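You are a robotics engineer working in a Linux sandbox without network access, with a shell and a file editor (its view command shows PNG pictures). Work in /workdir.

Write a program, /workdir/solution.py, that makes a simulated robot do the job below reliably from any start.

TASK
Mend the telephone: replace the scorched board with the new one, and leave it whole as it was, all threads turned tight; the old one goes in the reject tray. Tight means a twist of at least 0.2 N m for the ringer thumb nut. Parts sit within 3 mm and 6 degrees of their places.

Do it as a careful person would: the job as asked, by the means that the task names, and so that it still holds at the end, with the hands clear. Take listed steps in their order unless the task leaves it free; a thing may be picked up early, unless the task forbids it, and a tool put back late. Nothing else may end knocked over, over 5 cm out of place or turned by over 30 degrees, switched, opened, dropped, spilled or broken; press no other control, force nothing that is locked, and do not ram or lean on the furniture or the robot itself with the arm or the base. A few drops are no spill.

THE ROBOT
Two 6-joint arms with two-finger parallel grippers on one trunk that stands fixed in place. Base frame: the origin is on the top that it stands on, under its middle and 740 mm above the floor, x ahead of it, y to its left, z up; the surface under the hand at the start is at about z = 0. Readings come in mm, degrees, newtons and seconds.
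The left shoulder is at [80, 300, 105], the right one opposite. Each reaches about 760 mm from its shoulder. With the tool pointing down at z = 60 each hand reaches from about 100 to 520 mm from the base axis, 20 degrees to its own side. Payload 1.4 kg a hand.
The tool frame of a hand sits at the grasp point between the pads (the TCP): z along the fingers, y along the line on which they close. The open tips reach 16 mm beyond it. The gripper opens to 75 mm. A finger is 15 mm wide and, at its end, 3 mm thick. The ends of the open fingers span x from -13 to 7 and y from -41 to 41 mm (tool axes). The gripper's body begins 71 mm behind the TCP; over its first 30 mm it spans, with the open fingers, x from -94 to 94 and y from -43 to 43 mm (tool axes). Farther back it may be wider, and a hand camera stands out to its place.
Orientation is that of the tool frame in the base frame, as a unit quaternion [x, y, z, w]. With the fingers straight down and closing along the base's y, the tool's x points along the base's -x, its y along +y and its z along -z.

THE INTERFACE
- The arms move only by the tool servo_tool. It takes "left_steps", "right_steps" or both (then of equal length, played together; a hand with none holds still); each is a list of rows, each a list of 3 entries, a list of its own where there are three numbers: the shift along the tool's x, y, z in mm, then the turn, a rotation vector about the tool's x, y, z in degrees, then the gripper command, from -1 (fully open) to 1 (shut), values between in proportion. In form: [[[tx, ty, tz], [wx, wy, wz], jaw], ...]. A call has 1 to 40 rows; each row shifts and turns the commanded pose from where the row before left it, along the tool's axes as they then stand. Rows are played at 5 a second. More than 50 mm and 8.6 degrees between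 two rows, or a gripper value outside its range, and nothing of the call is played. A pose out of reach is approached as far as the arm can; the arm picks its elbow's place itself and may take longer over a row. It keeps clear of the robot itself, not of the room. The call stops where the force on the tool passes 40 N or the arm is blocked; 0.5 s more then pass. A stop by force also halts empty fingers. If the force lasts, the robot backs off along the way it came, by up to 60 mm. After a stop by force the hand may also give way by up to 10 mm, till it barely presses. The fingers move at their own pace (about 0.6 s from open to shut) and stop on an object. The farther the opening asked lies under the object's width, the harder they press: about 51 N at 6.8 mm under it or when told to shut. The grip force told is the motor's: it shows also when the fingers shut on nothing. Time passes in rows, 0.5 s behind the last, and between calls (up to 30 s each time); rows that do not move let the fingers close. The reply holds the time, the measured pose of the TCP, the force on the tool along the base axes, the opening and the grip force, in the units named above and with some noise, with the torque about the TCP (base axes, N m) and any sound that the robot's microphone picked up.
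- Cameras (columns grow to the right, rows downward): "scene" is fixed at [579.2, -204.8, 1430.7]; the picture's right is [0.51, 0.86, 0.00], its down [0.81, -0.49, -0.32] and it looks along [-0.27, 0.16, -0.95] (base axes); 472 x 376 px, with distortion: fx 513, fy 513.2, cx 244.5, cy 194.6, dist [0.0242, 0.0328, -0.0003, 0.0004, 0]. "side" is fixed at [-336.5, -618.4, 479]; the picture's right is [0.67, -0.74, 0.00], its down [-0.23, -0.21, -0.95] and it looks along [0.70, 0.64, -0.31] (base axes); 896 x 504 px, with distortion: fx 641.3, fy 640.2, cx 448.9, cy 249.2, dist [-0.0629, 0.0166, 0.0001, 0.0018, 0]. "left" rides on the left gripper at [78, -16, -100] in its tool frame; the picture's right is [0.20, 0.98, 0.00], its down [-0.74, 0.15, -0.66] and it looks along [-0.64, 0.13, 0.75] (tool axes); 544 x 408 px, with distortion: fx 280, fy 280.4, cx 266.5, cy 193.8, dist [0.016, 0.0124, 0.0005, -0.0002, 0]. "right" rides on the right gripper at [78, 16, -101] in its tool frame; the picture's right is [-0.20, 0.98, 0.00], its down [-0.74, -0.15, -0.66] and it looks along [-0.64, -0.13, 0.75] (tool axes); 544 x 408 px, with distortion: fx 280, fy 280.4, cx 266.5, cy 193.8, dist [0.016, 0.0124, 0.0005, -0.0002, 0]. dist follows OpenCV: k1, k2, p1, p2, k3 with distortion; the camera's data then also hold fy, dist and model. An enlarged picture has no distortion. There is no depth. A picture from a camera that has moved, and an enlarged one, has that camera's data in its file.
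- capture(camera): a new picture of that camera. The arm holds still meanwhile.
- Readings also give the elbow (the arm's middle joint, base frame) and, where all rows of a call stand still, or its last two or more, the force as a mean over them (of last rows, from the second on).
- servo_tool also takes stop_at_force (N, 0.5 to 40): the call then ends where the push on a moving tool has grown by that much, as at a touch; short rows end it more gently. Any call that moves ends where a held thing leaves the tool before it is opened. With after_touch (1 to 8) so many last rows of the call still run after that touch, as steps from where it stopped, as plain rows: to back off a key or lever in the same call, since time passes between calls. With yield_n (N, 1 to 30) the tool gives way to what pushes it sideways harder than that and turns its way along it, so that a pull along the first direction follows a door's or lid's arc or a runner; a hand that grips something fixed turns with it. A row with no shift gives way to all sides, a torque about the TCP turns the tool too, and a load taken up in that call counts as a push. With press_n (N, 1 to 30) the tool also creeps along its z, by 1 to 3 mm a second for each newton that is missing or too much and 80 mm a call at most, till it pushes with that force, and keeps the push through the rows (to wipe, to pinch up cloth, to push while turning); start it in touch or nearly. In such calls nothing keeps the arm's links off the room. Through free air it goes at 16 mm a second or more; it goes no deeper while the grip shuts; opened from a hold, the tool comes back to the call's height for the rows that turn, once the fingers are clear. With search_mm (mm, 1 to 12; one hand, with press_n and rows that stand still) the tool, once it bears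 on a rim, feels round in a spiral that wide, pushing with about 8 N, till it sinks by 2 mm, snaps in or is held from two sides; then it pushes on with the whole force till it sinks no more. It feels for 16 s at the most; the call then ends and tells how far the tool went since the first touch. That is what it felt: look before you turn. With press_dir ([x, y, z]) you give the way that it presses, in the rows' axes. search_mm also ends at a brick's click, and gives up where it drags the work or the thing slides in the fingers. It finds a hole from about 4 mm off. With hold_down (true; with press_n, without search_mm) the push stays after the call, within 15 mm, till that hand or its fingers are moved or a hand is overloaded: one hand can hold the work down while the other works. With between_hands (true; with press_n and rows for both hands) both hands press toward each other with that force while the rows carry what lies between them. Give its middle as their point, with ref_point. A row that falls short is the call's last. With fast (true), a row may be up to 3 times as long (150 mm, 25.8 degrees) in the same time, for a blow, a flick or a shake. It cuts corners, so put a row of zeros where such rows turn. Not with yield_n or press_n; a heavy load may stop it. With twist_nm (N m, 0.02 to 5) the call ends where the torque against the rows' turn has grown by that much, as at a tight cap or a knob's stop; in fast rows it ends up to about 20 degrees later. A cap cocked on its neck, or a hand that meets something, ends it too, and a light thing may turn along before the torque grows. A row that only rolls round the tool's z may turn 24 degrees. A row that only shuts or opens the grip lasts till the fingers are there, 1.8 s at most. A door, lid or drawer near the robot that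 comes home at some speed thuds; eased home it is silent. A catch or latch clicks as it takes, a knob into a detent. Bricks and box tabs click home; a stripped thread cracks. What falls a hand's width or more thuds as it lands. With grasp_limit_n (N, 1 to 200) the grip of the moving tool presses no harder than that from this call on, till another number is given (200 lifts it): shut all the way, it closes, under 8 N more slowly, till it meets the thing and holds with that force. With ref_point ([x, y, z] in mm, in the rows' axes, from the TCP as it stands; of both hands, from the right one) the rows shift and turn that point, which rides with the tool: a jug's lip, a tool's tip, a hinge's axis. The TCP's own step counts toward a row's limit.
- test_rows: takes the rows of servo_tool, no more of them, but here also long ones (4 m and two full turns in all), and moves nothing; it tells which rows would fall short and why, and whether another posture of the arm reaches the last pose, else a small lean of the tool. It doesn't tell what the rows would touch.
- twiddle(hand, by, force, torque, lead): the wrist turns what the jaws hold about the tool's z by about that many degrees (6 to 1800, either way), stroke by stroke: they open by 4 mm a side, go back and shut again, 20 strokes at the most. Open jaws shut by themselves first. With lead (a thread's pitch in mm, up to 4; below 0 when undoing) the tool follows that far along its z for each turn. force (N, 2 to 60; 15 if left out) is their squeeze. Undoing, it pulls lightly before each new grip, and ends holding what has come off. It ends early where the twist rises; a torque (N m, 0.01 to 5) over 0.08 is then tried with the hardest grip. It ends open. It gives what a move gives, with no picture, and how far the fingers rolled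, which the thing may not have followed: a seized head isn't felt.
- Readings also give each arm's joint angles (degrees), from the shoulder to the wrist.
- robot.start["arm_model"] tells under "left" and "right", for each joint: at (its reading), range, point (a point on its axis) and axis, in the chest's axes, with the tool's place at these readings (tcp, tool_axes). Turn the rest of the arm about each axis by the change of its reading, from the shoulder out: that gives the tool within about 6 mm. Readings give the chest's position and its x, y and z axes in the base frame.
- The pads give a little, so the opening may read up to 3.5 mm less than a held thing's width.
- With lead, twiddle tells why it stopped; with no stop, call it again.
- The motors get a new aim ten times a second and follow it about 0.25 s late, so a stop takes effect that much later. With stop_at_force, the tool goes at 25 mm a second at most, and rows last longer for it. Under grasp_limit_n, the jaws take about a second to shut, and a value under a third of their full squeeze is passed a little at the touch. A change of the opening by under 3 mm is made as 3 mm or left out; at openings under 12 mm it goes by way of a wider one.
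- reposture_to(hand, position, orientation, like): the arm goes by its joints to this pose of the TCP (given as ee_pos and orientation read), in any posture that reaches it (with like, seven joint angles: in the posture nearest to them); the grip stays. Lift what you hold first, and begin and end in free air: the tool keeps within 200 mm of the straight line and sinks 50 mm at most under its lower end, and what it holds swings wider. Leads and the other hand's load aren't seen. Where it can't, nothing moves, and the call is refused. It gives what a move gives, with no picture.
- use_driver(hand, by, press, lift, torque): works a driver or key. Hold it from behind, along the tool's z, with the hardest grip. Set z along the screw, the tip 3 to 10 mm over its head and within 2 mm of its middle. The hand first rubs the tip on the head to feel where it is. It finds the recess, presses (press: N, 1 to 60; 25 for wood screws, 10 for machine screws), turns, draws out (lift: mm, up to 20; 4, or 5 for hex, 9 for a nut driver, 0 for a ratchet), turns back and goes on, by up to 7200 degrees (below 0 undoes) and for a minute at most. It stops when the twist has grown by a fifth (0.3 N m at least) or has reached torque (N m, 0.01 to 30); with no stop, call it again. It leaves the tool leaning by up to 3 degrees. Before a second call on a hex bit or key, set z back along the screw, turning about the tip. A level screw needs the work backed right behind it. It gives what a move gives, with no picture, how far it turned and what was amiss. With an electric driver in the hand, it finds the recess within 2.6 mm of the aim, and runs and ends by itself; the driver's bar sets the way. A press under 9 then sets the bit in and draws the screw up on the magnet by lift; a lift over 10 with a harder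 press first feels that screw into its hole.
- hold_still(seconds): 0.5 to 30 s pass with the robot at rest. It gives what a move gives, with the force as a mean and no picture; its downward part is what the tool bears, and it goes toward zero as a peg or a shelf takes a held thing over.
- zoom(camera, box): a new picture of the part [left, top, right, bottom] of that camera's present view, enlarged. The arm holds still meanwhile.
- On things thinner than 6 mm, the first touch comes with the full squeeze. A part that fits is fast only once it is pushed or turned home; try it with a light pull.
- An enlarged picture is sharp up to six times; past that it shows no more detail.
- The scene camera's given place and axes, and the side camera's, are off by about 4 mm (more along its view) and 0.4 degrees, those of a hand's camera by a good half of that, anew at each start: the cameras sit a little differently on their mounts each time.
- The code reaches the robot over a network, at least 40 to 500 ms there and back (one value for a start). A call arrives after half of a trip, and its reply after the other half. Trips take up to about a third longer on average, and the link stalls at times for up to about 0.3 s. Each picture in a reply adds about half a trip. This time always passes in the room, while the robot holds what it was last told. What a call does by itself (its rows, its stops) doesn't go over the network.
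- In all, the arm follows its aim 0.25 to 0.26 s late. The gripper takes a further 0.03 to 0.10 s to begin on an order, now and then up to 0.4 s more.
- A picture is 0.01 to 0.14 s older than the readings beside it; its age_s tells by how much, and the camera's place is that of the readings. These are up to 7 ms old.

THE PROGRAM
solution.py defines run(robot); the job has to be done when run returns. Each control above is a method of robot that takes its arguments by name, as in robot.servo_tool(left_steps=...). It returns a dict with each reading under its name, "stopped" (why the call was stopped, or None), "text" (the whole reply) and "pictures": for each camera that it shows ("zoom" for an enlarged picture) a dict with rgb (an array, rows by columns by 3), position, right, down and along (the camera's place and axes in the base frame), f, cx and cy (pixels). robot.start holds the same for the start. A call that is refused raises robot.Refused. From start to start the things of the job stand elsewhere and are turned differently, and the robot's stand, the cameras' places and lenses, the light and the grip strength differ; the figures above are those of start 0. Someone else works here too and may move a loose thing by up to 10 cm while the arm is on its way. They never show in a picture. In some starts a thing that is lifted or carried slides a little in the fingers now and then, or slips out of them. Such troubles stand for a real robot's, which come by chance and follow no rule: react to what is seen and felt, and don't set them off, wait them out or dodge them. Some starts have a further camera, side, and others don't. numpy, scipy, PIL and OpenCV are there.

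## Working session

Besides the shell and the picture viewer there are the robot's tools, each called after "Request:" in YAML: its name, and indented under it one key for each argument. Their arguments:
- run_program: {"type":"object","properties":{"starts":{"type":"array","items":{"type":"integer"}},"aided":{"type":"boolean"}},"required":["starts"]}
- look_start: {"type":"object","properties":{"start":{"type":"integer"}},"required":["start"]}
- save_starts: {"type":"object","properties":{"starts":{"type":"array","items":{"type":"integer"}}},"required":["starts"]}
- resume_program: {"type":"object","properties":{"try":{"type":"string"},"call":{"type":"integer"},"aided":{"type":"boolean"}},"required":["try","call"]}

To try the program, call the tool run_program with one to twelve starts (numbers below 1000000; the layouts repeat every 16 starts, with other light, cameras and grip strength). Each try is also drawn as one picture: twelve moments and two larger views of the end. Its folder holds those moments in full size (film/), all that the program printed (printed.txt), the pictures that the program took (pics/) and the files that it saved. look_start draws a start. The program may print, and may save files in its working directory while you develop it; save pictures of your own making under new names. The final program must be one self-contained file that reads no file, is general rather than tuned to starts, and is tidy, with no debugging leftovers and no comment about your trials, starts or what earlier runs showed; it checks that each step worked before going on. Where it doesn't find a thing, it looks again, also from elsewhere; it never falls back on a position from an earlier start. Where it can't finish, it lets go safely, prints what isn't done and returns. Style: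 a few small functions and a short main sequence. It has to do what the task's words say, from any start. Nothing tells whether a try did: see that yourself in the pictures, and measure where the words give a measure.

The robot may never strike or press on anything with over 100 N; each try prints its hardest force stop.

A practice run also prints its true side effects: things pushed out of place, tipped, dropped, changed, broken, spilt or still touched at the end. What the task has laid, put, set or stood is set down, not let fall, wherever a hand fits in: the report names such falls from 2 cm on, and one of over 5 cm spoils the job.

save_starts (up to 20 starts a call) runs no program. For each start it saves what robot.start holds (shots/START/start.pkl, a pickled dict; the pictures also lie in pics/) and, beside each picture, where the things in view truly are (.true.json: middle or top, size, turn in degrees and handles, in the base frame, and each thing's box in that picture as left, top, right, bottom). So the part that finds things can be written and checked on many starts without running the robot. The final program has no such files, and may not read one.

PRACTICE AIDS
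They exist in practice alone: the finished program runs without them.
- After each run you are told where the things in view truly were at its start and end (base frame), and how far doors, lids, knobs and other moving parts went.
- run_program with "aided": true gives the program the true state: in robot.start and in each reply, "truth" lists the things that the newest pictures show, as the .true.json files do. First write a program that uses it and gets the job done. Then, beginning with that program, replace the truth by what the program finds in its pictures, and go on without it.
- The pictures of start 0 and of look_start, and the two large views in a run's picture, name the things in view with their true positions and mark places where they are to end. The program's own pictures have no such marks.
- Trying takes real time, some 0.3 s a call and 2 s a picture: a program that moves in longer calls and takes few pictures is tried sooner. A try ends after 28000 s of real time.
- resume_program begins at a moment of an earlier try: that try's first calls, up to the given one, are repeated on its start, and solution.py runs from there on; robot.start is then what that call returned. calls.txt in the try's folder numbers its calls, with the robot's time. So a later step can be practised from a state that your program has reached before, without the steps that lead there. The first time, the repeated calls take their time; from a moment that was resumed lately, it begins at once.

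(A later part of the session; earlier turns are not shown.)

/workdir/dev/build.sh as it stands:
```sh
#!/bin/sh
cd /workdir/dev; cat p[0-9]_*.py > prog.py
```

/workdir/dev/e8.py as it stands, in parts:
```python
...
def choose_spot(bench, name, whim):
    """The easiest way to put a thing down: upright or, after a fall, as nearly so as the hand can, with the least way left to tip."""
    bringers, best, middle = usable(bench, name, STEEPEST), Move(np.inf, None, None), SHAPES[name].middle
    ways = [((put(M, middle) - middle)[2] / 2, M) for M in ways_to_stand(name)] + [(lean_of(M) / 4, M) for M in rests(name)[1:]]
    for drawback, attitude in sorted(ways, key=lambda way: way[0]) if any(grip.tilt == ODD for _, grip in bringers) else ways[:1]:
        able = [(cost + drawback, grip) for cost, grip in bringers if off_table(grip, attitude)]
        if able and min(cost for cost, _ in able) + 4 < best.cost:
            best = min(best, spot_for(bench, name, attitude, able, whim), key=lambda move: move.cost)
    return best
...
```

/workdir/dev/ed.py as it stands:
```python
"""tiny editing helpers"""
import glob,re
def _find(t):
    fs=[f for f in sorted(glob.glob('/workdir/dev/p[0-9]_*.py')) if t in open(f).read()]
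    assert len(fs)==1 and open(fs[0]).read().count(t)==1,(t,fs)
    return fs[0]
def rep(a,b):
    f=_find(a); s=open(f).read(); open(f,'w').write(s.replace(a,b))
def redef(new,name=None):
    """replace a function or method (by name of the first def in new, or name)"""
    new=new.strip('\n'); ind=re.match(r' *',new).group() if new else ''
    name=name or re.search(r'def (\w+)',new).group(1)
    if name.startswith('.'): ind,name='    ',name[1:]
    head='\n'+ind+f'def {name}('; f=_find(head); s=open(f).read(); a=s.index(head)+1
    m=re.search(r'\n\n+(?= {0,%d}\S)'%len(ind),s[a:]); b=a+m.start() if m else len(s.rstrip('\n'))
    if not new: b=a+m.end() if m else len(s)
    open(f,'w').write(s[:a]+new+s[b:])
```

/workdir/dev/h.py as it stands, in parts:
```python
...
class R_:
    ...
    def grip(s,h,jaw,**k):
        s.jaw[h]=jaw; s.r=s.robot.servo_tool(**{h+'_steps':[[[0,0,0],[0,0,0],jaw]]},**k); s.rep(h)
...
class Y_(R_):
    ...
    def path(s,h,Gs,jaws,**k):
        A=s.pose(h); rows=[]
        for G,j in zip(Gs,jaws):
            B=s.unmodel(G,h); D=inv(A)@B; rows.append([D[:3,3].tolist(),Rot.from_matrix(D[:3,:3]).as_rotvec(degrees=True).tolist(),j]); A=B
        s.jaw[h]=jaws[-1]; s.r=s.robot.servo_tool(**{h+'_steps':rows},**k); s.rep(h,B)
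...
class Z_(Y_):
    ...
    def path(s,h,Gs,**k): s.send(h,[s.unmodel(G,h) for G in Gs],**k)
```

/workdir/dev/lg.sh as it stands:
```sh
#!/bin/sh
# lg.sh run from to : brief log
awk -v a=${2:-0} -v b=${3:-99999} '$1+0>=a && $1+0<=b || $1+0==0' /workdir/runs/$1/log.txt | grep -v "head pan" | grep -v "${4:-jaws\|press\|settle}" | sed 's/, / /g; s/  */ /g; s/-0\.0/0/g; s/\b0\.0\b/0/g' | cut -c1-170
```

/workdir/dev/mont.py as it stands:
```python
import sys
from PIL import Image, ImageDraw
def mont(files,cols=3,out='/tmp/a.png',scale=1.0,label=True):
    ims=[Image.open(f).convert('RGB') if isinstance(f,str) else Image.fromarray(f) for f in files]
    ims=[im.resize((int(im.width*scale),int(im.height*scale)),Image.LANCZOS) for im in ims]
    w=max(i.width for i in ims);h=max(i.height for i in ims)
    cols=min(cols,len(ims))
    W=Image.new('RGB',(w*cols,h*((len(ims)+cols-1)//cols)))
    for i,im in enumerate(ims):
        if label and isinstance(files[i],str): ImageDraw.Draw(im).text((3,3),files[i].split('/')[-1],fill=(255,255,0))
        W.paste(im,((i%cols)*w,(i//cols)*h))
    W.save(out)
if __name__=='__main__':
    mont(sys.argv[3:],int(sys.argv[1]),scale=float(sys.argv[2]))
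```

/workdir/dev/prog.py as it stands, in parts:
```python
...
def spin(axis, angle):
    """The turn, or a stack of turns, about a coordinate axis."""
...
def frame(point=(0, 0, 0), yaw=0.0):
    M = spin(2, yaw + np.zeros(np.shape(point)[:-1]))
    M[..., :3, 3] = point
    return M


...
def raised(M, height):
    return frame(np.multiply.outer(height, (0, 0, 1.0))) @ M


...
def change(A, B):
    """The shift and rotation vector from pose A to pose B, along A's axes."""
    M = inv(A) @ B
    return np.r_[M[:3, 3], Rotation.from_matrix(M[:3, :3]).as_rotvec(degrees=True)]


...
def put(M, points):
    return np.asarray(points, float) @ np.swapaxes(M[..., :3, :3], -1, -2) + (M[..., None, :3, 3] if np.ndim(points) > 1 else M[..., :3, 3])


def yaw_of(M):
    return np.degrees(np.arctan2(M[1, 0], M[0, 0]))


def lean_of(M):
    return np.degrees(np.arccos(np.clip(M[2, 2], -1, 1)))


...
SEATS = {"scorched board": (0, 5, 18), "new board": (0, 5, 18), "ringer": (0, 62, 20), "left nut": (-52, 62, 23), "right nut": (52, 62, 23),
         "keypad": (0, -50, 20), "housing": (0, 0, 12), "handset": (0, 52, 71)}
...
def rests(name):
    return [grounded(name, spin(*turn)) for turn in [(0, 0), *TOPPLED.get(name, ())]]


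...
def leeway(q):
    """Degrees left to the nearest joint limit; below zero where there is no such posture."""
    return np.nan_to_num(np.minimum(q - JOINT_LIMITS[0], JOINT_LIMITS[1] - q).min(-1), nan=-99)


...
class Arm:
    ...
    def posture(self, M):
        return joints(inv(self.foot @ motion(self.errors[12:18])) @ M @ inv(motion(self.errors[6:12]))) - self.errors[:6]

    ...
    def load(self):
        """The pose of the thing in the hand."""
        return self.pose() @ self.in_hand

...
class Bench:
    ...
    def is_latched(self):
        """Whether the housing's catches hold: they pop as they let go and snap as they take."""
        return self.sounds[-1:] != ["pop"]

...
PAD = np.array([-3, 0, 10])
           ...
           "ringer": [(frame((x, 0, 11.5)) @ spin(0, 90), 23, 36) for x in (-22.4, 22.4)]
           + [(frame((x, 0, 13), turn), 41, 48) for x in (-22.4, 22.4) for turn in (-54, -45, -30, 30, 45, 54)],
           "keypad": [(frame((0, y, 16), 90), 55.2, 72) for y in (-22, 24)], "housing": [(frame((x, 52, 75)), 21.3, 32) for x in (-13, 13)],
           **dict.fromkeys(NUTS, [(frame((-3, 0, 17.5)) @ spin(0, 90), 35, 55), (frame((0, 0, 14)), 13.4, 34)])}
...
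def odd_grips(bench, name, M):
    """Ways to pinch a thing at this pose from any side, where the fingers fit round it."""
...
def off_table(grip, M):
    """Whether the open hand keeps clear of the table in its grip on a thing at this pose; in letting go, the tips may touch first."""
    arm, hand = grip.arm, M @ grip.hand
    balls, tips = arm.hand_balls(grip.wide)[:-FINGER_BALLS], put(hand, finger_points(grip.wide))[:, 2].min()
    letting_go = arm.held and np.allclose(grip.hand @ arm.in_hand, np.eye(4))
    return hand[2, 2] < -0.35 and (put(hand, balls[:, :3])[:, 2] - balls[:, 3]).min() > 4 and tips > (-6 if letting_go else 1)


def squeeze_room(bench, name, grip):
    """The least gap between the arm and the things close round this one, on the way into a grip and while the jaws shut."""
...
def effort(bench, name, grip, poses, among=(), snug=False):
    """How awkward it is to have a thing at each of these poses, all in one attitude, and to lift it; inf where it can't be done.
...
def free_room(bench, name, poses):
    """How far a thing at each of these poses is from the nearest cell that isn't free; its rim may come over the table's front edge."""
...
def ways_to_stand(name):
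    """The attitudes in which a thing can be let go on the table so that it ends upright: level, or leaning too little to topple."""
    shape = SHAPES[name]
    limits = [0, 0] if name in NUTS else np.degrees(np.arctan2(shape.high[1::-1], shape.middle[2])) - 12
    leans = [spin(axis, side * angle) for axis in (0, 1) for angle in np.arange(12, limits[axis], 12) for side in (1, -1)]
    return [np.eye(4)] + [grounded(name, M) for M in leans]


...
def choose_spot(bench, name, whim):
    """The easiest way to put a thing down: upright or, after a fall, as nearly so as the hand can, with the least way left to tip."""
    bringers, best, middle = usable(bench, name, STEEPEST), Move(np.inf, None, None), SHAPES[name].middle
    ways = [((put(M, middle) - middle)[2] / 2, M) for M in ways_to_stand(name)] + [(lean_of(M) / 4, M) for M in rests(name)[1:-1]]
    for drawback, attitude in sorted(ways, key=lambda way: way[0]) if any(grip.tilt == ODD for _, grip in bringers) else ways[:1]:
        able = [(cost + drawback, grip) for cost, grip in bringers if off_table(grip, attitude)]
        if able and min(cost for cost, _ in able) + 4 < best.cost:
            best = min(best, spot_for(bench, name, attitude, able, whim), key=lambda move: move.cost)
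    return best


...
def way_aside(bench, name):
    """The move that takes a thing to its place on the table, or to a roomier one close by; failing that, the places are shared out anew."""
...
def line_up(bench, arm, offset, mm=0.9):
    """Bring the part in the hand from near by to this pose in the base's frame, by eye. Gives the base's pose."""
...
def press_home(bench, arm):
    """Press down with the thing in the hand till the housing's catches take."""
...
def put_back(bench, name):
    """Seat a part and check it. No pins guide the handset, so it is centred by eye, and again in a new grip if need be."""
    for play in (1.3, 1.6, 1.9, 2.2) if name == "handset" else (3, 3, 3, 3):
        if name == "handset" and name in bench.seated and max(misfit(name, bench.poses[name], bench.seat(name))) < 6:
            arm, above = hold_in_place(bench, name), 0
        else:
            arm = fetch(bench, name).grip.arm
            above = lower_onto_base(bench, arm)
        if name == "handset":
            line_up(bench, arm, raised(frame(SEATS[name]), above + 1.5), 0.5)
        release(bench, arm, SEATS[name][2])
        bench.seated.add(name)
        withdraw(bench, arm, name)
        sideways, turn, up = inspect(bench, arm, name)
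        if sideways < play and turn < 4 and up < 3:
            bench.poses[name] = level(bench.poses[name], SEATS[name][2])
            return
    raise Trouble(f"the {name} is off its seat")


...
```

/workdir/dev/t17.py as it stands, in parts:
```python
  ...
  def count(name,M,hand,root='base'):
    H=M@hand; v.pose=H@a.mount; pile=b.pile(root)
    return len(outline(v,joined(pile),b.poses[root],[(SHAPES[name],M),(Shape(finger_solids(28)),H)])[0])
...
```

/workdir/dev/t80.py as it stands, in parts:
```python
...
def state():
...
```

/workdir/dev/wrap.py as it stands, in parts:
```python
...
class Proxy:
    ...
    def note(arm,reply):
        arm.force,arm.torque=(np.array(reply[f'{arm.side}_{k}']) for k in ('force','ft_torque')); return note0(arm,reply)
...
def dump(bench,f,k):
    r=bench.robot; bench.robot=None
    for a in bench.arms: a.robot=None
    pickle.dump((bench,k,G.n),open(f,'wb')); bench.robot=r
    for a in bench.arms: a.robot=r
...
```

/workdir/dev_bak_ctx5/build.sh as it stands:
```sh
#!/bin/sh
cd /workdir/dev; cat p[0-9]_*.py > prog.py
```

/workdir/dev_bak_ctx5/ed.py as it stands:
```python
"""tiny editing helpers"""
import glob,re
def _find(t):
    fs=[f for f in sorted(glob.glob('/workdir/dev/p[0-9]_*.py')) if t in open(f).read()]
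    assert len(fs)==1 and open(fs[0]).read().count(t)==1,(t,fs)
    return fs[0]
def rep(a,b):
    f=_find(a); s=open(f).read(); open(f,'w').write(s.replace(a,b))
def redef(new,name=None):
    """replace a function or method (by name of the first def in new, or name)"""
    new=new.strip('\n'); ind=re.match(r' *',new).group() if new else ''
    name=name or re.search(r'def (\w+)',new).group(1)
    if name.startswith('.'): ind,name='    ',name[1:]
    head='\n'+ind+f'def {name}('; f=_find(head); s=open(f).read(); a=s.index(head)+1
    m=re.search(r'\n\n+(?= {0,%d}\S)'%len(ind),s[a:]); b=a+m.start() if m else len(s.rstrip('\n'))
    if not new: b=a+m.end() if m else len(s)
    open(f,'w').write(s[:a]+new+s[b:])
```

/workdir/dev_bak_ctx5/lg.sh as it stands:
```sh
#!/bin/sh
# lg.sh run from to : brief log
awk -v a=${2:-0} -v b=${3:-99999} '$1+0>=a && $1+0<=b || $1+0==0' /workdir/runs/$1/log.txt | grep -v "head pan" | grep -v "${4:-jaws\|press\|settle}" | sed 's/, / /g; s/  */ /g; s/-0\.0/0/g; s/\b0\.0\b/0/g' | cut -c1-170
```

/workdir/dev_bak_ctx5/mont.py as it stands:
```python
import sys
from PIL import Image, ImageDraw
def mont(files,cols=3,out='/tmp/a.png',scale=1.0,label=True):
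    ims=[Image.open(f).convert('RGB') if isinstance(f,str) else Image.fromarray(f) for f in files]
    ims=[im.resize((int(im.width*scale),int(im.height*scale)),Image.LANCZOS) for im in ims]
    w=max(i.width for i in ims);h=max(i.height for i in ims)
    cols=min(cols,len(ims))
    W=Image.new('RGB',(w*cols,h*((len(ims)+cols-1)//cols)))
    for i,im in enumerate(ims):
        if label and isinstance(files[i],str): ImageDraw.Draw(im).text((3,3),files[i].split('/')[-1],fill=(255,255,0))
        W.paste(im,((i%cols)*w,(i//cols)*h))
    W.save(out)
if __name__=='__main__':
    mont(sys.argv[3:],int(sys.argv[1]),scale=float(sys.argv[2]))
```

Request:
resume_program:
  try: "052_start90"
  call: 52

```text
start 90: the program ran to its end; ended at 154 s after 5 calls; force stops 0; side effects: tel housing is still touched; picture: runs/057_start90/film.png
truly, at the start (base frame, mm): telephone base middle [327.0, -112.0, 16.0], turned -82.0 degrees; new board middle [264.0, 233.0, 20.0], turned -79.0 degrees; telephone keypad middle [278.0, -119.0, 41.0], turned -82.0 degrees; telephone handset middle [379.0, -105.0, 95.0], turned -82.0 degrees; telephone housing middle [327.0, -112.0, 62.0], turned -82.0 degrees; scorched board middle [332.0, -111.0, 30.0], turned -82.0 degrees; reject tray top [345.0, -450.0, 4.0], turned -90.0 degrees; antistatic pad middle [264.0, 233.0, 4.0], turned -82.0 degrees; reject tray middle [345.0, -450.0, 16.0], turned -90.0 degrees; leaflet middle [583.0, -16.0, 133.0], turned -88.0 degrees; closure cover middle [365.0, -705.0, 22.0], turned 0.0 degrees
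truly, at the end (base frame, mm): telephone base middle [327.0, -112.0, 16.0], turned -82.0 degrees; new board middle [264.0, 233.0, 20.0], turned -79.0 degrees; telephone keypad middle [278.0, -119.0, 41.0], turned -82.0 degrees; telephone handset middle [251.0, 62.0, 24.0], turned -169.0 degrees; telephone housing middle [327.0, -112.0, 116.0], turned -82.0 degrees; scorched board middle [332.0, -111.0, 30.0], turned -82.0 degrees; reject tray top [345.0, -450.0, 4.0], turned -90.0 degrees; leaflet middle [583.0, -16.0, 133.0], turned -88.0 degrees; antistatic pad middle [264.0, 233.0, 4.0], turned -82.0 degrees; reject tray middle [345.0, -450.0, 16.0], turned -90.0 degrees
start [0. 0. 0.] [-0.9, 0.2, -0.5] [0.04, 0.06, 0.03] 21.5 54.0 ['heard: pop']
(0, 0, 0) [-0.1  0.  -0.1] [0.6, 0.4, 0.2] [0.04, 0.07, 0.01] 22.0 7.3 []
(0, 0, 18) [-0.6 -0.3 13.7] [-0.7, -0.1, -1.5] [0.02, -0.02, -0.01] 22.0 7.2 []
(0, 0, 40) [-0.9 -0.3 54.5] [-1.0, -0.4, -2.0] [0.0, -0.01, 0.01] 22.0 7.3 []
(0, 0, 0) [-0.2 -0.8 54.4] [-0.8, -0.8, -2.1] [0.0, -0.09, 0.0] 21.5 51.9 []
```

```bash
cd /workdir/dev; python - <<'E'
from ed import *
rep('''            line_up(bench, arm, raised(frame(SEATS[name]), above + 1.5), 0.5)
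''','''            line_up(bench, arm, raised(frame(SEATS[name]), above + 1.5), 0.5)
            if not bench.is_latched():
                press_home(bench, arm)
''')
E
sh build.sh; cat > /tmp/t.py <<'E'
import sys; sys.path.insert(0,'/workdir/dev')
from t80 import *
b=state(); b.strays={'ringer'}; b.sounds=['pop']
for a in b.arms: a.sounds=b.sounds; a.mark=None; print(a.side,a.trained)
pickle.dump((b,9,531),open('/workdir/dev/fake100.pkl','wb'))
E
python /tmp/t.py; cat > ../solution.py <<'F'
import sys; sys.path.insert(0,'/workdir/dev')
import wrap,pickle
from wrap import *
def run(robot):
    b,k,n=pickle.load(open('/workdir/dev/fake100.pkl','rb'))
    for a in b.arms:
        a.aim=a.note(robot.start); a.goal=a.q; a.lead,a.skew,a.droop=np.zeros((3,6)); a.jaws=75
    pickle.dump((b,k,n),open('s.pkl','wb'))
    wrap.run(robot,'s.pkl',stop=10)
F
```

```text
left True
right False
```

Request:
resume_program:
  try: "052_start100"
  call: 531
  aided: true

```text
start 100: the program ran to its end; ended at 1630 s after 85 calls; force stops 0; side effects: none; picture: runs/058_start100/film.png
truly, at the start (base frame, mm): telephone base middle [290.0, 490.0, 16.0], turned -34.0 degrees; new board middle [198.0, 726.0, 20.0], turned -74.0 degrees; telephone keypad middle [262.0, 449.0, 41.0], turned -34.0 degrees; telephone handset middle [320.0, 533.0, 95.0], turned -34.0 degrees; telephone housing middle [290.0, 490.0, 62.0], turned -34.0 degrees; reject tray top [345.0, 50.0, 4.0], turned -90.0 degrees; cover thumb nut middle [421.0, -340.0, 8.0], turned 90.0 degrees; cover thumb nut middle [359.0, -340.0, 8.0], turned 90.0 degrees; antistatic pad middle [198.0, 725.0, 4.0], turned -77.0 degrees; tray thumb nut middle [485.0, -340.0, 8.0], turned 90.0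 degrees; closure cover middle [365.0, -205.0, 22.0], turned 0.0 degrees; cover thumb nut middle [297.0, -340.0, 8.0], turned 90.0 degrees; cover thumb nut middle [235.0, -340.0, 8.0], turned 90.0 degrees; leaflet middle [629.0, -540.0, 133.0], turned -90.0 degrees; reject tray middle [345.0, 50.0, 16.0], turned -90.0 degrees
truly, at the end (base frame, mm): telephone base middle [290.0, 490.0, 16.0], turned -35.0 degrees; new board middle [291.0, 494.0, 30.0], turned -35.0 degrees; bell ringer middle [399.0, 468.0, 12.0], turned -130.0 degrees; telephone keypad middle [169.0, -58.0, 21.0], turned -59.0 degrees; telephone handset middle [67.0, 563.0, 24.0], turned -73.0 degrees; ringer thumb nut middle [171.0, 552.0, 18.0], turned 138.0 degrees; ringer thumb nut middle [356.0, 652.0, 18.0], turned 89.0 degrees; telephone housing middle [267.0, 250.0, 50.0], turned -81.0 degrees; scorched board middle [346.0, 48.0, 16.0], turned -90.0 degrees; reject tray top [345.0, 50.0, 4.0], turned -90.0 degrees; cover thumb nut middle [235.0, -340.0, 8.0], turned 90.0 degrees; cover thumb nut middle [297.0, -340.0, 8.0], turned 90.0 degrees; cover thumb nut middle [359.0, -340.0, 8.0], turned 90.0 degrees; closure cover middle [365.0, -205.0, 22.0], turned 0.0 degrees; cover thumb nut middle [421.0, -340.0, 8.0], turned 90.0 degrees; tray thumb nut middle [485.0, -340.0, 8.0], turned 90.0 degrees
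ringer: there is no room on the table
ringer: there is no room on the table
ringer: there is no room on the table
ringer: there is no room on the table
ringer: there is no room on the table
ringer: there is no room on the table
ringer: there is no room on the table
ringer: there is no room on the table
ringer: there is no room on the table
gave up on the ringer; not done: put back (ringer), screw on (left nut), screw on (right nut), put back (keypad), snap on (housing), put back (handset)
```

```bash
cd /workdir; sh dev/lg.sh 058_start100 0 9999 "settle\|sights\|press" | cut -c1-150 | head -70
```

```text
 531 0 ==== STEP 9 put_back ringer real 0 cpu 1
 531 0 find_again ringer
 537 1353 identify ringer 3 colour 2.04 edges 0.45 [401.5 465.6 12.2 -129.3 179.3] ('T' [2.5 -2.4 0.2] -130.0 180)
 537 1353 plan_places ringer
 537 1353 PRINT ringer: there is no room on the table
 537 1353 back_off
 539 1369 back_off
 540 1371 find_again ringer
 546 1383 identify ringer 3 colour 1.88 edges 0.38 [401.1 466.1 13.7 -129.6 177.1] ('T' [2.1 -1.9 1.7] -130.0 180)
 546 1383 plan_places ringer
 546 1383 PRINT ringer: there is no room on the table
 546 1383 back_off
 548 1400 back_off
 549 1402 find_again ringer
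 555 1413 identify ringer 3 colour 1.94 edges 0.46 [400.2 466.4 12.3 -129.6 176.5] ('T' [1.2 -1.6 0.3] -130.0 180)
 555 1413 plan_places ringer
 555 1413 PRINT ringer: there is no room on the table
 555 1413 back_off
 556 1428 back_off
 557 1429 find_again ringer
 563 1442 identify ringer 3 colour 1.82 edges 0.37 [402.7 467.3 15.8 -130.5 170.7] ('T' [3.7 -0.7 3.8] -130.0 180)
 563 1442 plan_places ringer
 563 1442 PRINT ringer: there is no room on the table
 563 1442 back_off
 564 1455 back_off
 565 1456 find_again ringer
 571 1468 identify ringer 3 colour 1.97 edges 0.47 [400.0 465.8 13.3 -129.6 176.8] ('T' [1.0 -2.2 1.3] -130.0 180)
 571 1468 plan_places ringer
 571 1468 PRINT ringer: there is no room on the table
 571 1468 back_off
 573 1484 back_off
 574 1486 find_again ringer
 580 1497 identify ringer 3 colour 1.96 edges 0.43 [400.9 465.6 11.9 -129.5 177.3] ('T' [1.9 -2.4 -0.1] -130.0 180)
 580 1497 plan_places ringer
 580 1497 PRINT ringer: there is no room on the table
 580 1497 back_off
 582 1514 back_off
 583 1515 find_again ringer
 589 1528 identify ringer 3 colour 2.07 edges 0.42 [401.3 465.1 14.1 -128.9 174.5] ('T' [2.3 -2.9 2.1] -130.0 180)
 589 1528 plan_places ringer
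 589 1528 PRINT ringer: there is no room on the table
 589 1528 back_off
 591 1544 back_off
 592 1546 find_again ringer
 598 1557 identify ringer 3 colour 1.97 edges 0.37 [399.7 464.9 13.0 -129.3 175.6] ('T' [0.7 -3.1 1.0] -130.0 180)
 598 1557 plan_places ringer
 598 1557 PRINT ringer: there is no room on the table
 598 1557 back_off
 600 1573 back_off
 601 1575 find_again ringer
 607 1586 identify ringer 3 colour 1.76 edges 0.33 [400.8 465.6 12.2 -130.1 178.0] ('T' [1.8 -2.4 0.2] -130.0 180)
 613 1604 identify ringer 6 colour 1.83 edges 0.34 [402.0 465.2 12.5 -129.8 178.4] ('T' [3.0 -2.8 0.5] -130.0 180)
 613 1604 plan_places ringer
 613 1604 PRINT ringer: there is no room on the table
 613 1604 PRINT gave up on the ringer; not done: put back (ringer) screw on (left nut) screw on (right nut) put back (keypad) snap on (housing) put ba
 613 1604 leave
 613 1604 back_off
 615 1628 back_off
 616 1630 DONE
 616 1630 real 278 cpu 132 MB 189
```

```bash
cd /workdir/dev; python - <<'E'
from ed import *
rep('''           + [(frame((x, 0, 13), turn), 41, 48) for x in (-22.4, 22.4) for turn in (-54, -45, -30, 30, 45, 54)],
''','''           + [(frame((x, 0, 13), turn), 41, 48) for x in (-22.4, 22.4) for turn in (-54, -45, 45, 54)]
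           + [(frame((x, 0, 0)), 44, 51) for x in (-45, -22, 0, 22, 45)],
''')
rep("for M in rests(name)[1:-1]]","for M in rests(name)[1:]]")
E
sh build.sh; ls ../runs/058_start100/*.pkl; cat > /tmp/t.py <<'E'
import sys,time; sys.path.insert(0,'/workdir/dev')
from t80 import *
for f,shift in (('stateT537',0),('stateT555',0),('stateT537',1)):
    b,k,n=pickle.load(open(f'/workdir/runs/058_start100/{f}.pkl','rb'))
    if shift: b.poses['ringer']=frame((10,-110,0))@b.poses['ringer']
    M=b.poses['ringer']; print(f,change(b.poses['base'],M@spin(0,180)).round(1))
    t=time.time(); G=list(odd_grips(b,'ringer',M))
    r=[(round(float(squeeze_room(b,'ringer',g)),1),round(float(e),1),g.arm.side[0],put(g.hand,PAD).round().tolist(),round(180-lean_of(M@g.hand)),g.wide) for g in G for e in [effort(b,'ringer',g,M[None],b.poses,True)[0]] if e<np.inf]
    print(len(G),sorted(r)[::-1][:6],time.time()-t)
    t=time.time()
    try: m=way_aside(b,'ringer'); print(m.cost,put(m.grip.hand,PAD).round(),180-lean_of(M@m.grip.hand),m.goal[:3,3],lean_of(m.goal),time.time()-t)
    except Trouble as e: print(e,time.time()-t)
E
python /tmp/t.py
```

```text
../runs/058_start100/moves.pkl
../runs/058_start100/s.pkl
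../runs/058_start100/state9.pkl
../runs/058_start100/stateT537.pkl
../runs/058_start100/stateT546.pkl
../runs/058_start100/stateT555.pkl
../runs/058_start100/stateT563.pkl
../runs/058_start100/stateT571.pkl
../runs/058_start100/stateT580.pkl
../runs/058_start100/stateT589.pkl
../runs/058_start100/stateT598.pkl
stateT537 [103.   45.4  23.7  -0.6   0.5 -94.5]
300 [(5.6, 3.3, 'l', [-45.0, 0.0, 0.0], 1, 51), (5.4, 1.1, 'l', [-45.0, 0.0, 0.0], 9, 51), (5.0, 1.5, 'l', [-45.0, 0.0, 0.0], 18, 51), (4.3, 2.1, 'l', [-45.0, 0.0, 0.0], 27, 51), (3.9, 1.6, 'l', [-22.0, 0.0, 0.0], 1, 51), (3.8, 3.0, 'l', [-45.0, 0.0, 0.0], 36, 51)] 3.5996978282928467
5.01364905055814 [-45.   0.   0.] 17.956371517862067 [424.51 370.62  23.  ] 180.0 12.836477994918823
stateT555 [102.8  44.4  23.8  -2.8   2.8 -95. ]
280 [(5.9, 4.2, 'l', [-45.0, 0.0, 0.0], 4, 51), (5.6, 1.1, 'l', [-45.0, 0.0, 0.0], 10, 51), (5.4, 1.5, 'l', [-45.0, 0.0, 0.0], 18, 51), (5.2, 2.1, 'l', [-45.0, 0.0, 0.0], 27, 51), (5.1, 3.0, 'l', [-45.0, 0.0, 0.0], 36, 51), (4.7, 4.2, 'l', [-45.0, 0.0, 0.0], 45, 51)] 1.8691489696502686
4.007556116024898 [-45.   0.   0.] 9.50002946738232 [420.68 362.92  23.  ] 180.0 14.21396541595459
stateT537 [174.  -39.3  23.7  -0.6   0.5 -94.5]
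300 [(9.0, 3.8, 'l', [-22.0, 0.0, 11.0], 9, 54), (9.0, 3.8, 'l', [-22.0, 0.0, 0.0], 9, 51), (9.0, 3.6, 'l', [22.0, 0.0, 11.0], 18, 54), (9.0, 2.2, 'l', [0.0, 0.0, 0.0], 9, 51), (9.0, 2.0, 'l', [-45.0, 0.0, 0.0], 1, 51), (9.0, 1.6, 'l', [22.0, 0.0, 0.0], 9, 51)] 2.4866480827331543
3.0763431966466364 [-22.   0.   0.] 8.968979947985929 [424.51 370.62  23.  ] 180.0 16.56788730621338
```

```bash
cd /workdir/dev; cat > /tmp/t.py <<'E'
import sys,time; sys.path.insert(0,'/workdir/dev')
from t80 import *
b,k,n=pickle.load(open(f'/workdir/runs/058_start100/stateT537.pkl','rb'))
name='ringer'; U=rests(name)[-1]
G=list(odd_grips(b,name,U)); G=[g for g in G if g.arm.side=='left']
print(len(G),'max lean',max(180-lean_of(U@g.hand) for g in G))
for A in ways_to_stand(name)+rests(name)[1:]:
    ok=[g for g in G if off_table(g,A)]
    print(round(lean_of(A)),A[2,:3].round(2),len(ok),[(put(g.hand,PAD).round().tolist(),round(180-lean_of(U@g.hand)),round(180-lean_of(A@g.hand))) for g in ok][:4] if lean_of(A)<170 else '')
E
python /tmp/t.py
```

```text
140 max lean 45.0
0 [0. 0. 1.] 0 []
12 [0.   0.21 0.98] 0 []
12 [ 0.   -0.21  0.98] 0 []
24 [0.   0.41 0.91] 0 []
24 [ 0.   -0.41  0.91] 0 []
36 [0.   0.59 0.81] 0 []
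36 [ 0.   -0.59  0.81] 0 []
48 [0.   0.74 0.67] 0 []
48 [ 0.   -0.74  0.67] 0 []
12 [-0.21  0.    0.98] 0 []
12 [0.21 0.   0.98] 0 []
24 [-0.41  0.    0.91] 0 []
24 [0.41 0.   0.91] 0 []
36 [-0.59  0.    0.81] 0 []
36 [0.59 0.   0.81] 0 []
48 [-0.74  0.    0.67] 0 []
48 [0.74 0.   0.67] 0 []
60 [-0.87  0.    0.5 ] 0 []
60 [0.87 0.   0.5 ] 0 []
95 [ 0.    1.   -0.09] 0 []
95 [ 0.   -1.   -0.09] 0 []
180 [ 0.  0. -1.] 140 
```

```bash
cd /workdir/dev; python - <<'E'
from ed import *
rep("hand[2, 2] < -0.35 and","hand[2, 2] < -0.2 and")
rep("for x in (-45, -22, 0, 22, 45)]","for x in (-48, 0, 48)]")
E
sh build.sh; python /tmp/t.py | grep -v " 0 \[\]"; cat > /tmp/t2.py <<'E'
import sys,time; sys.path.insert(0,'/workdir/dev')
from t80 import *
b,k,n=pickle.load(open(f'/workdir/runs/058_start100/stateT537.pkl','rb'))
for i in range(2):
    M=b.poses['ringer']; t=time.time()
    m=way_aside(b,'ringer'); print(m.cost,m.grip.arm.side,put(m.grip.hand,PAD).round(),180-lean_of(M@m.grip.hand),m.goal[:3,3],yaw_of(m.goal),lean_of(m.goal),180-lean_of(m.goal@m.grip.hand),time.time()-t)
    b.poses['ringer']=m.goal
E
python /tmp/t2.py
```

```text
100 max lean 45.0
60 [-0.87  0.    0.5 ] 2 [([-22.0, 0.0, 11.0], 45, 75), ([-48.0, 0.0, 0.0], 45, 75)]
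60 [0.87 0.   0.5 ] 2 [([22.0, 0.0, 11.0], 45, 75), ([48.0, 0.0, 0.0], 45, 75)]
180 [ 0.  0. -1.] 100 
4.240602716081566 left [-48.   0.   0.] 8.968979947985929 [444.39 422.63  23.  ] 101.76015093002283 180.0 8.999999999999972 17.21191430091858
4.324420860954949 left [0. 0. 0.] 18.0 [460.51 618.27  23.  ] 72.33705868231918 180.0 18.0 33.7500696182251
```

```bash
cd /workdir/dev; cat > /tmp/t2.py <<'E'
import sys,time; sys.path.insert(0,'/workdir/dev')
from t80 import *
b,k,n=pickle.load(open(f'/workdir/runs/058_start100/stateT537.pkl','rb'))
name='ringer'; U=rests(name)[-1]; rng=np.random.default_rng(0)
near=rng.choice(GRID[(b.headroom>0)],6000); spots=frame(near,rng.uniform(0,360,6000))
room=free_room(b,name,spots@U); spots=spots[room>6]; print(len(spots))
for g in odd_grips(b,name,U):
    for A in ways_to_stand(name):
        if off_table(g,A):
            e0=effort(b,name,g,spots@U); e1=effort(b,name,g,spots@A)
            l0=leeway(g.arm.posture(spots@U@g.hand)); l1=leeway(g.arm.posture(spots@A@g.hand))
            print(g.arm.side,put(g.hand,PAD).round(),'pick',(l0>3).sum(),np.isfinite(e0).sum(),e0.min().round(1),'put',(l1>3).sum(),np.isfinite(e1).sum(),e1.min().round(1), 'cam z',put(A@g.hand,np.array([78,0,-100]))[2].round())
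E
python /tmp/t2.py
```

```text
751
left [-22.   0.  11.] pick 247 33 4.5 put 22 0 inf cam z 184.0
left [22.  0. 11.] pick 219 32 4.4 put 18 0 inf cam z 184.0
left [-48.   0.   0.] pick 226 43 4.4 put 16 0 inf cam z 201.0
left [48.  0.  0.] pick 210 33 4.4 put 8 0 inf cam z 201.0
right [-22.   0.  11.] pick 145 62 4.5 put 19 0 inf cam z 184.0
right [22.  0. 11.] pick 144 64 4.5 put 18 0 inf cam z 184.0
right [-48.   0.   0.] pick 141 60 4.5 put 10 0 inf cam z 201.0
right [48.  0.  0.] pick 137 64 4.5 put 9 0 inf cam z 201.0
```

```bash
cd /workdir/dev; python - <<'E'
from ed import *
rep("[(frame((x, 0, 0)), 44, 51) for x in (-48, 0, 48)]","[(frame((x, 0, -0.5)), 44, 51) for x in (-48, 0, 48)]")
E
sh build.sh; python /tmp/t2.py | grep -v "put [0-9]* 0 inf"
```

```text
751
left [-48.   0.  -0.] pick 126 13 4.5 put 180 66 10.1 cam z 44.0
left [48.  0. -0.] pick 128 12 4.4 put 171 53 10.1 cam z 44.0
right [-48.   0.  -0.] pick 94 25 4.3 put 132 73 10.3 cam z 44.0
right [48.  0. -0.] pick 92 20 3.7 put 129 77 10.3 cam z 44.0
```

```bash
cd /workdir; cat > solution.py <<'F'
import sys; sys.path.insert(0,'/workdir/dev')
import wrap,pickle
from wrap import *
def run(robot):
    b,k,n=pickle.load(open('/workdir/dev/fake100.pkl','rb'))
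    for a in b.arms:
        a.aim=a.note(robot.start); a.goal=a.q; a.lead,a.skew,a.droop=np.zeros((3,6)); a.jaws=75
    pickle.dump((b,k,n),open('s.pkl','wb'))
    pr=prog.shun; count=[0]
    def shun(*a):
        count[0]+=1
        if count[0]>1: raise SystemExit
        pr(*a)
    prog.shun=shun
    wrap.run(robot,'s.pkl',stop=10)
F
```

```text
(no output)
```

Request:
resume_program:
  try: "052_start100"
  call: 531
  aided: true

```text
start 100: the program ran to its end; ended at 1943 s after 213 calls; force stops 0; side effects: none; picture: runs/059_start100/film.png
truly, at the start (base frame, mm): telephone base middle [290.0, 490.0, 16.0], turned -34.0 degrees; new board middle [198.0, 726.0, 20.0], turned -74.0 degrees; telephone keypad middle [262.0, 449.0, 41.0], turned -34.0 degrees; telephone handset middle [320.0, 533.0, 95.0], turned -34.0 degrees; telephone housing middle [290.0, 490.0, 62.0], turned -34.0 degrees; reject tray top [345.0, 50.0, 4.0], turned -90.0 degrees; cover thumb nut middle [421.0, -340.0, 8.0], turned 90.0 degrees; cover thumb nut middle [359.0, -340.0, 8.0], turned 90.0 degrees; antistatic pad middle [198.0, 725.0, 4.0], turned -77.0 degrees; tray thumb nut middle [485.0, -340.0, 8.0], turned 90.0 degrees; closure cover middle [365.0, -205.0, 22.0], turned 0.0 degrees; cover thumb nut middle [297.0, -340.0, 8.0], turned 90.0 degrees; cover thumb nut middle [235.0, -340.0, 8.0], turned 90.0 degrees; leaflet middle [629.0, -540.0, 133.0], turned -90.0 degrees; reject tray middle [345.0, 50.0, 16.0], turned -90.0 degrees
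truly, at the end (base frame, mm): telephone base middle [290.0, 490.0, 16.0], turned -35.0 degrees; new board middle [291.0, 494.0, 30.0], turned -35.0 degrees; bell ringer middle [324.0, 540.0, 32.0], turned -35.0 degrees; telephone keypad middle [169.0, -58.0, 21.0], turned -59.0 degrees; telephone handset middle [65.0, 555.0, 24.0], turned -71.0 degrees; ringer thumb nut middle [171.0, 552.0, 18.0], turned 138.0 degrees; ringer thumb nut middle [356.0, 652.0, 18.0], turned 89.0 degrees; telephone housing middle [267.0, 250.0, 50.0], turned -81.0 degrees; scorched board middle [346.0, 48.0, 16.0], turned -90.0 degrees; reject tray top [345.0, 50.0, 4.0], turned -90.0 degrees; cover thumb nut middle [235.0, -340.0, 8.0], turned 90.0 degrees; antistatic pad middle [212.0, 726.0, 4.0], turned -77.0 degrees; cover thumb nut middle [297.0, -340.0, 8.0], turned 90.0 degrees; cover thumb nut middle [359.0, -340.0, 8.0], turned 90.0 degrees; closure cover middle [365.0, -205.0, 22.0], turned 0.0 degrees; cover thumb nut middle [421.0, -340.0, 8.0], turned 90.0 degrees
ringer: the ringer is out of reach
ringer: the fingers missed the ringer
```

```bash
cd /workdir; sh dev/lg.sh 059_start100 0 9999 "settle\|sights\|press\|train\|carry\|withdraw\|lift" | cut -c1-150 | head -90
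```

```text
 531 0 ==== STEP 9 put_back ringer real 0 cpu 0
 531 0 find_again ringer
 537 1353 identify ringer 3 colour 2.32 edges 0.48 [400.7 465.0 12.1 -129.7 177.6] ('T' [1.7 -3.0 0.1] -130.0 180)
 537 1353 plan_places ringer
 537 1353 spot ringer 61.5 left width 44 goal [58.5 789.6 180.0] leans [6.7 9.0]
 537 1353 reach_for ringer left tilt99
 539 1378 look ringer [0.59] [] moved [-0.4 -0.2 0.1 0.3 -2.1 -0.1] arm [0.1 0.1 0] T[0.3 3.6 23.4 0.4] 180
 541 1380 look ringer [0.6] [] moved [-0.2 0.2 0.2 -0.1 -0.1 0] arm [0.1 -0.1 0] T[0.1 3.4 23.1 0.1] 180
 543 1383 look ringer [0.57] [] moved [0 -0.1 -0.1 -0.1 -0.1 0] arm [0 0 0] T[0.1 3.5 23.2 0] 180
 545 1389 jaws 0 -> 43.5 [-0.2 0.1 0.5]
 546 1389 look ringer [0.59] [] moved [-0.3 0.5 0 0.5 -0.2 -0.7] arm [0.1 -0.1 0] T[0.5 2.2 23.2 -0.3] 180
 550 1395 held ringer [0.46 0.46] slid [1.3 0 0.1 -0.3 -0.5 0.1] o 43.5 T[-0.1 3.0 24.1 -0.5] 180
 551 1402 set_down
 552 1402 held ringer [0.37 143] slid [1.4 0.2 0.3 0 -0.5 0.1] o 43.5 T[-0.4 1.5 27.3 -0.6] 178
 552 1402 clutter 0
 554 1409 touch_down 2.8
 556 1412 jaws 51 -> 50.5 [2.6 -0.9 2.6]
 558 1417 find_again ringer
 564 1428 identify ringer 3 colour 2.2 edges 0.34 [54.4 786.3 16.6 -123.6 178.6] ('T' [0.4 -2.7 4.6] -124.0 180)
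 564 1428 plan_places ringer
 564 1428 spot ringer 46.7 left width 44 goal [29.3 736.9 60.0] leans [53.8 66.0]
 564 1428 reach_for ringer left tilt99
 566 1464 look ringer [0.37] [] moved [-1.7 1.6 2.0 -1.4 -0.5 0.5] arm [0.7 -0.2 -1.1] T[0.4 -0.1 26.0 0.4] 180
 568 1466 look ringer [0.42] [] moved [0.3 -0.4 0 -0.2 0.1 -0.1] arm [-0.1 0 0.1] T[0.6 0.4 26.0 -0.2] 180
 570 1470 look ringer [0.35] [] moved [0.1 0.2 -0.2 0 0 0] arm [0 0 0.1] T[0.8 0.2 26.2 -0.2] 180
 573 1476 jaws 0 -> 43.7 [-0.1 0.1 0]
 574 1476 look ringer [0.45] [] moved [-0.6 0 0.6 -0.1 1.0 -0.6] arm [0.1 0 -0.2] T[1.0 0.8 25.6 1.4] 180
 578 1483 held ringer [0.47 0.5] slid [0.1 0 -0.1 0.2 1.0 -0.1] o 43.7 T[0.9 -0.2 27.4 0] 179
 579 1492 set_down
 580 1492 held ringer [0.39 0.42] slid [0 -0.1 -0.4 -0.2 -1.1 0.2] o 43.7 T[9.0 -1.9 61.6 0.9] 65
 580 1492 clutter 0
 582 1499 touch_down 7.5
 584 1502 jaws 51 -> 50.8 [0 0.2 0.1]
 586 1507 find_again ringer
 592 1519 identify ringer 3 colour 2.66 edges 0.49 [48.7 692.7 15.3 -21.5 177.1] ('T' [-2.3 -4.3 3.3] -22.0 180)
 592 1519 plan_places ringer
 592 1519 spot ringer 58.9 left width 44 goal [33.4 794.8 180.0] leans [9.8 9.0]
 592 1519 reach_for ringer left tilt99
 594 1554 look ringer [0.67] [] moved [-0.2 -1.4 3.2 0.4 -0.2 0.2] arm [0 0.4 -0.1] T[-0.6 -3.1 23.6 -0.8] 180
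 596 1556 look ringer [0.65] [] moved [-0.8 -0.2 -0.3 0.2 -0.1 0] arm [0.2 0 0] T[-1.4 -2.9 23.9 -0.9] 180
 598 1560 look ringer [0.59] [] moved [0.4 -0.1 0.2 -0.2 0 0] arm [0 0 0] T[-1.0 -2.9 23.7 -0.9] 180
 601 1566 jaws 0 -> 43.7 [0.1 0.3 -0.1]
 602 1566 look ringer [0.52] [] moved [-0.9 0.7 -0.6 1.8 -0.1 -0.3] arm [0.2 -0.2 0] T[-1.9 -3.6 24.3 -1.0] 180
 605 1572 held ringer [0.35 0.26] slid [-0.1 0.1 0.1 -0.1 0 -0.1] o 43.7 T[-0.6 -3.2 26.1 -0.6] 179
 606 1576 set_down
 607 1576 held ringer [0.36 0.4] slid [2.3 0.1 0.9 -0.1 -1.1 0.1] o 43.7 T[-1.1 -2.6 28.2 2.8] 178
 607 1576 clutter 0
 609 1582 touch_down 2.7
 611 1585 jaws 51 -> 50.8 [-0.2 0.4 0.3]
 613 1590 find_again ringer
 619 1602 identify ringer 3 colour 2.25 edges 0.34 [34.7 790.4 16.7 -64.0 177.1] ('T' [-0.3 -3.6 4.7] -63.0 180)
 619 1602 PRINT ringer: the ringer is out of reach
 619 1602 back_off
 621 1613 back_off
 622 1615 find_again ringer
 628 1625 identify ringer 3 colour 1.76 edges 0.38 [36.8 792.4 12.5 -63.5 178.1] ('T' [1.8 -1.6 0.5] -63.0 180)
 628 1625 plan_places ringer
 628 1625 spot ringer 58.7 left width 44 goal [49.1 775.7 180.0] leans [9.5 9.0]
 628 1625 reach_for ringer left tilt99
 630 1659 look ringer [0.61] [] moved [-1.4 3.0 -1.1 0.3 -0.2 -0.3] arm [0.1 -0.7 0.1] T[0.9 -1.7 25.2 -0.9] 180
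 632 1662 look ringer [0.6] [] moved [0.5 -0.6 0.1 0.3 0 0.1] arm [-0.1 0.1 0] T[1.4 -1.2 25.1 -0.8] 180
 634 1665 look ringer [0.57] [] moved [-0.1 -0.6 0.1 0 -0.1 0] arm [-0.1 0.2 -0.1] T[1.3 -0.6 25.0 -0.9] 180
 639 1674 jaws 0 -> 43.7 [0.1 0.2 0]
 640 1674 look ringer [0.55] [] moved [-0.7 0.8 -1.0 0.8 -0.2 -1.0] arm [0.1 -0.2 0.1] T[0.6 -1.4 26.1 -1.2] 180
 644 1681 held ringer [0.37 0.42] slid [2.3 0.2 0.9 -0.1 -1.1 0] o 43.7 T[-0.2 -1.2 26.8 0.9] 180
 645 1686 set_down
 646 1686 held ringer [0.37 0.37] slid [0.3 0.1 -0.3 0 0 0.1] o 43.7 T[-2.6 4.0 25.9 -0.3] 179
 646 1686 clutter 0
 648 1692 touch_down 2.3
 650 1695 jaws 51 -> 50.8 [-0.1 -0.2 0.1]
 652 1700 find_again ringer
 658 1712 identify ringer 3 colour 2.44 edges 0.37 [44.7 774.8 12.5 -131.8 179.1] ('T' [-0.3 -0.2 0.5] -132.0 180)
 658 1712 plan_places ringer
 658 1712 spot ringer 58.8 left width 41 goal [50.6 775.1 180.0] leans [9.7 9.0]
 658 1712 reach_for ringer left tilt99
 660 1748 look ringer [0.56] [] moved [-1.2 -2.8 -1.1 -0.5 0.7 0.1] arm [0.3 0.3 0] T[-0.7 2.7 25.2 0.1] 180
 662 1751 look ringer [0.56] [] moved [0.3 0 -0.2 -0.1 0 0] arm [0 0 0] T[-0.5 2.6 25.4 -0.1] 180
 664 1754 look ringer [0.48] [] moved [0.6 1.0 0.1 -0.3 0 -0.1] arm [-0.3 -0.3 0] T[0.1 1.6 25.3 0] 180
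 671 1765 jaws 0 -> 43.7 [0 0.1 -0.2]
 671 1765 PRINT ringer: the fingers missed the ringer
 671 1765 back_off
 673 1768 jaws 57.7 -> 57.8 [0 -0.1 0.1]
 674 1771 back_off
 675 1772 find_again ringer
 681 1783 identify ringer 3 colour 2.05 edges 0.45 [45.7 773.2 14.2 -131.7 178.3] ('T' [0.7 -2.8 2.2] -132.0 180)
 681 1783 plan_places ringer
 681 1783 spot ringer 44.9 left width 44 goal [17.1 730.0 60.0] leans [53.4 66.0]
 681 1783 reach_for ringer left tilt99
 683 1818 look ringer [0.35] [] moved [-1.1 2.2 0.7 -1.4 -0.7 -0.7] arm [0.1 -0.3 -0.1] T[0.5 -0.2 24.9 0.1] 180
 685 1821 look ringer [0.37] [] moved [0.6 -0.9 -0.1 -0.2 0.1 0.2] arm [0 0.1 0] T[1.0 0.7 25.0 0] 180
```

```bash
cd /workdir; sh dev/lg.sh 059_start100 686 9999 "settle\|sights\|press\|train\|carry\|withdraw\|lift\|look" | cut -c1-150 | head -30; cd runs/059_start100/dbg; python /workdir/dev/mont.py 3 0.55 v0574*.jpg v0578*.jpg v0580*.jpg v069[5-9]*.jpg | head -3
```

```text
 689 1830 jaws 0 -> 43.7 [1.3 -0.4 0.4]
 694 1836 held ringer [0.48 0.52] slid [0 0 0 0.2 0.9 0] o 43.7 T[0.7 2.5 27.1 0.5] 179
 695 1844 set_down
 696 1844 held ringer [0.46 143] slid [1.1 0 -1.4 0.2 -4.0 -0.1] o 43.7 T[12.4 3.4 52.4 -1.6] 56
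 696 1844 clutter 0
 698 1850 touch_down -0.4
 700 1854 jaws 51 -> 50.8 [-0.3 0.4 0.4]
 702 1859 find_again ringer
 708 1873 identify ringer 3 colour 2.07 edges 0.36 [14.2 728.7 12.3 -137.4 0.1] ('T' [1.2 -2.3 0.3] -137.0 0)
 708 1873 reach_for ringer left tilt6
 718 1898 jaws 0 -> 40.2 [-0.3 0 -0.2]
 722 1903 held ringer [0.33 0.32] slid [0 0 -0.1 0.1 0 -0.1] o 40.2 T[2.3 4.1 3.4 0.6] 0
 722 1903 lower_onto_base
 722 1903 approach
 724 1911 held ringer [0.4 0.39] slid [-0.1 0.2 0 0.1 -0.3 0] o 40.2 T[4.6 -1.5 2.5 0] 2
 726 1917 line_up
 727 1917 held ringer [0.46 0.46] slid [0 0.1 0 0.1 -0.1 -0.1] o 40.2 T[2.7 -0.9 2.1 0.4] 2
 730 1920 held ringer [0.44 0.44] slid [0 0 -0.1 0.2 0.1 0] o 40.2 T[2.7 -1.5 1.3 0.2] 2
 738 1934 touch_down -0.2
 739 1934 held ringer [0.46 0.46] slid [-0.1 0.1 0.2 0.3 0 0.1] o 40.2 T[3.0 -0.9 0.3 0.6] 2
 739 1934 misfit [0.5 0.2 0.5]
 741 1938 jaws 54 -> 54.0 [-0.2 -1.3 -1.1]
 743 1942 inspect ringer
 744 1942 misfit [0.3 1.1 0.5]
 744 1942 ==== STEP 10 screw_on left nut real 802 cpu 264
 744 1942 STOPPED
 744 1942 real 802 cpu 264 MB 174
```

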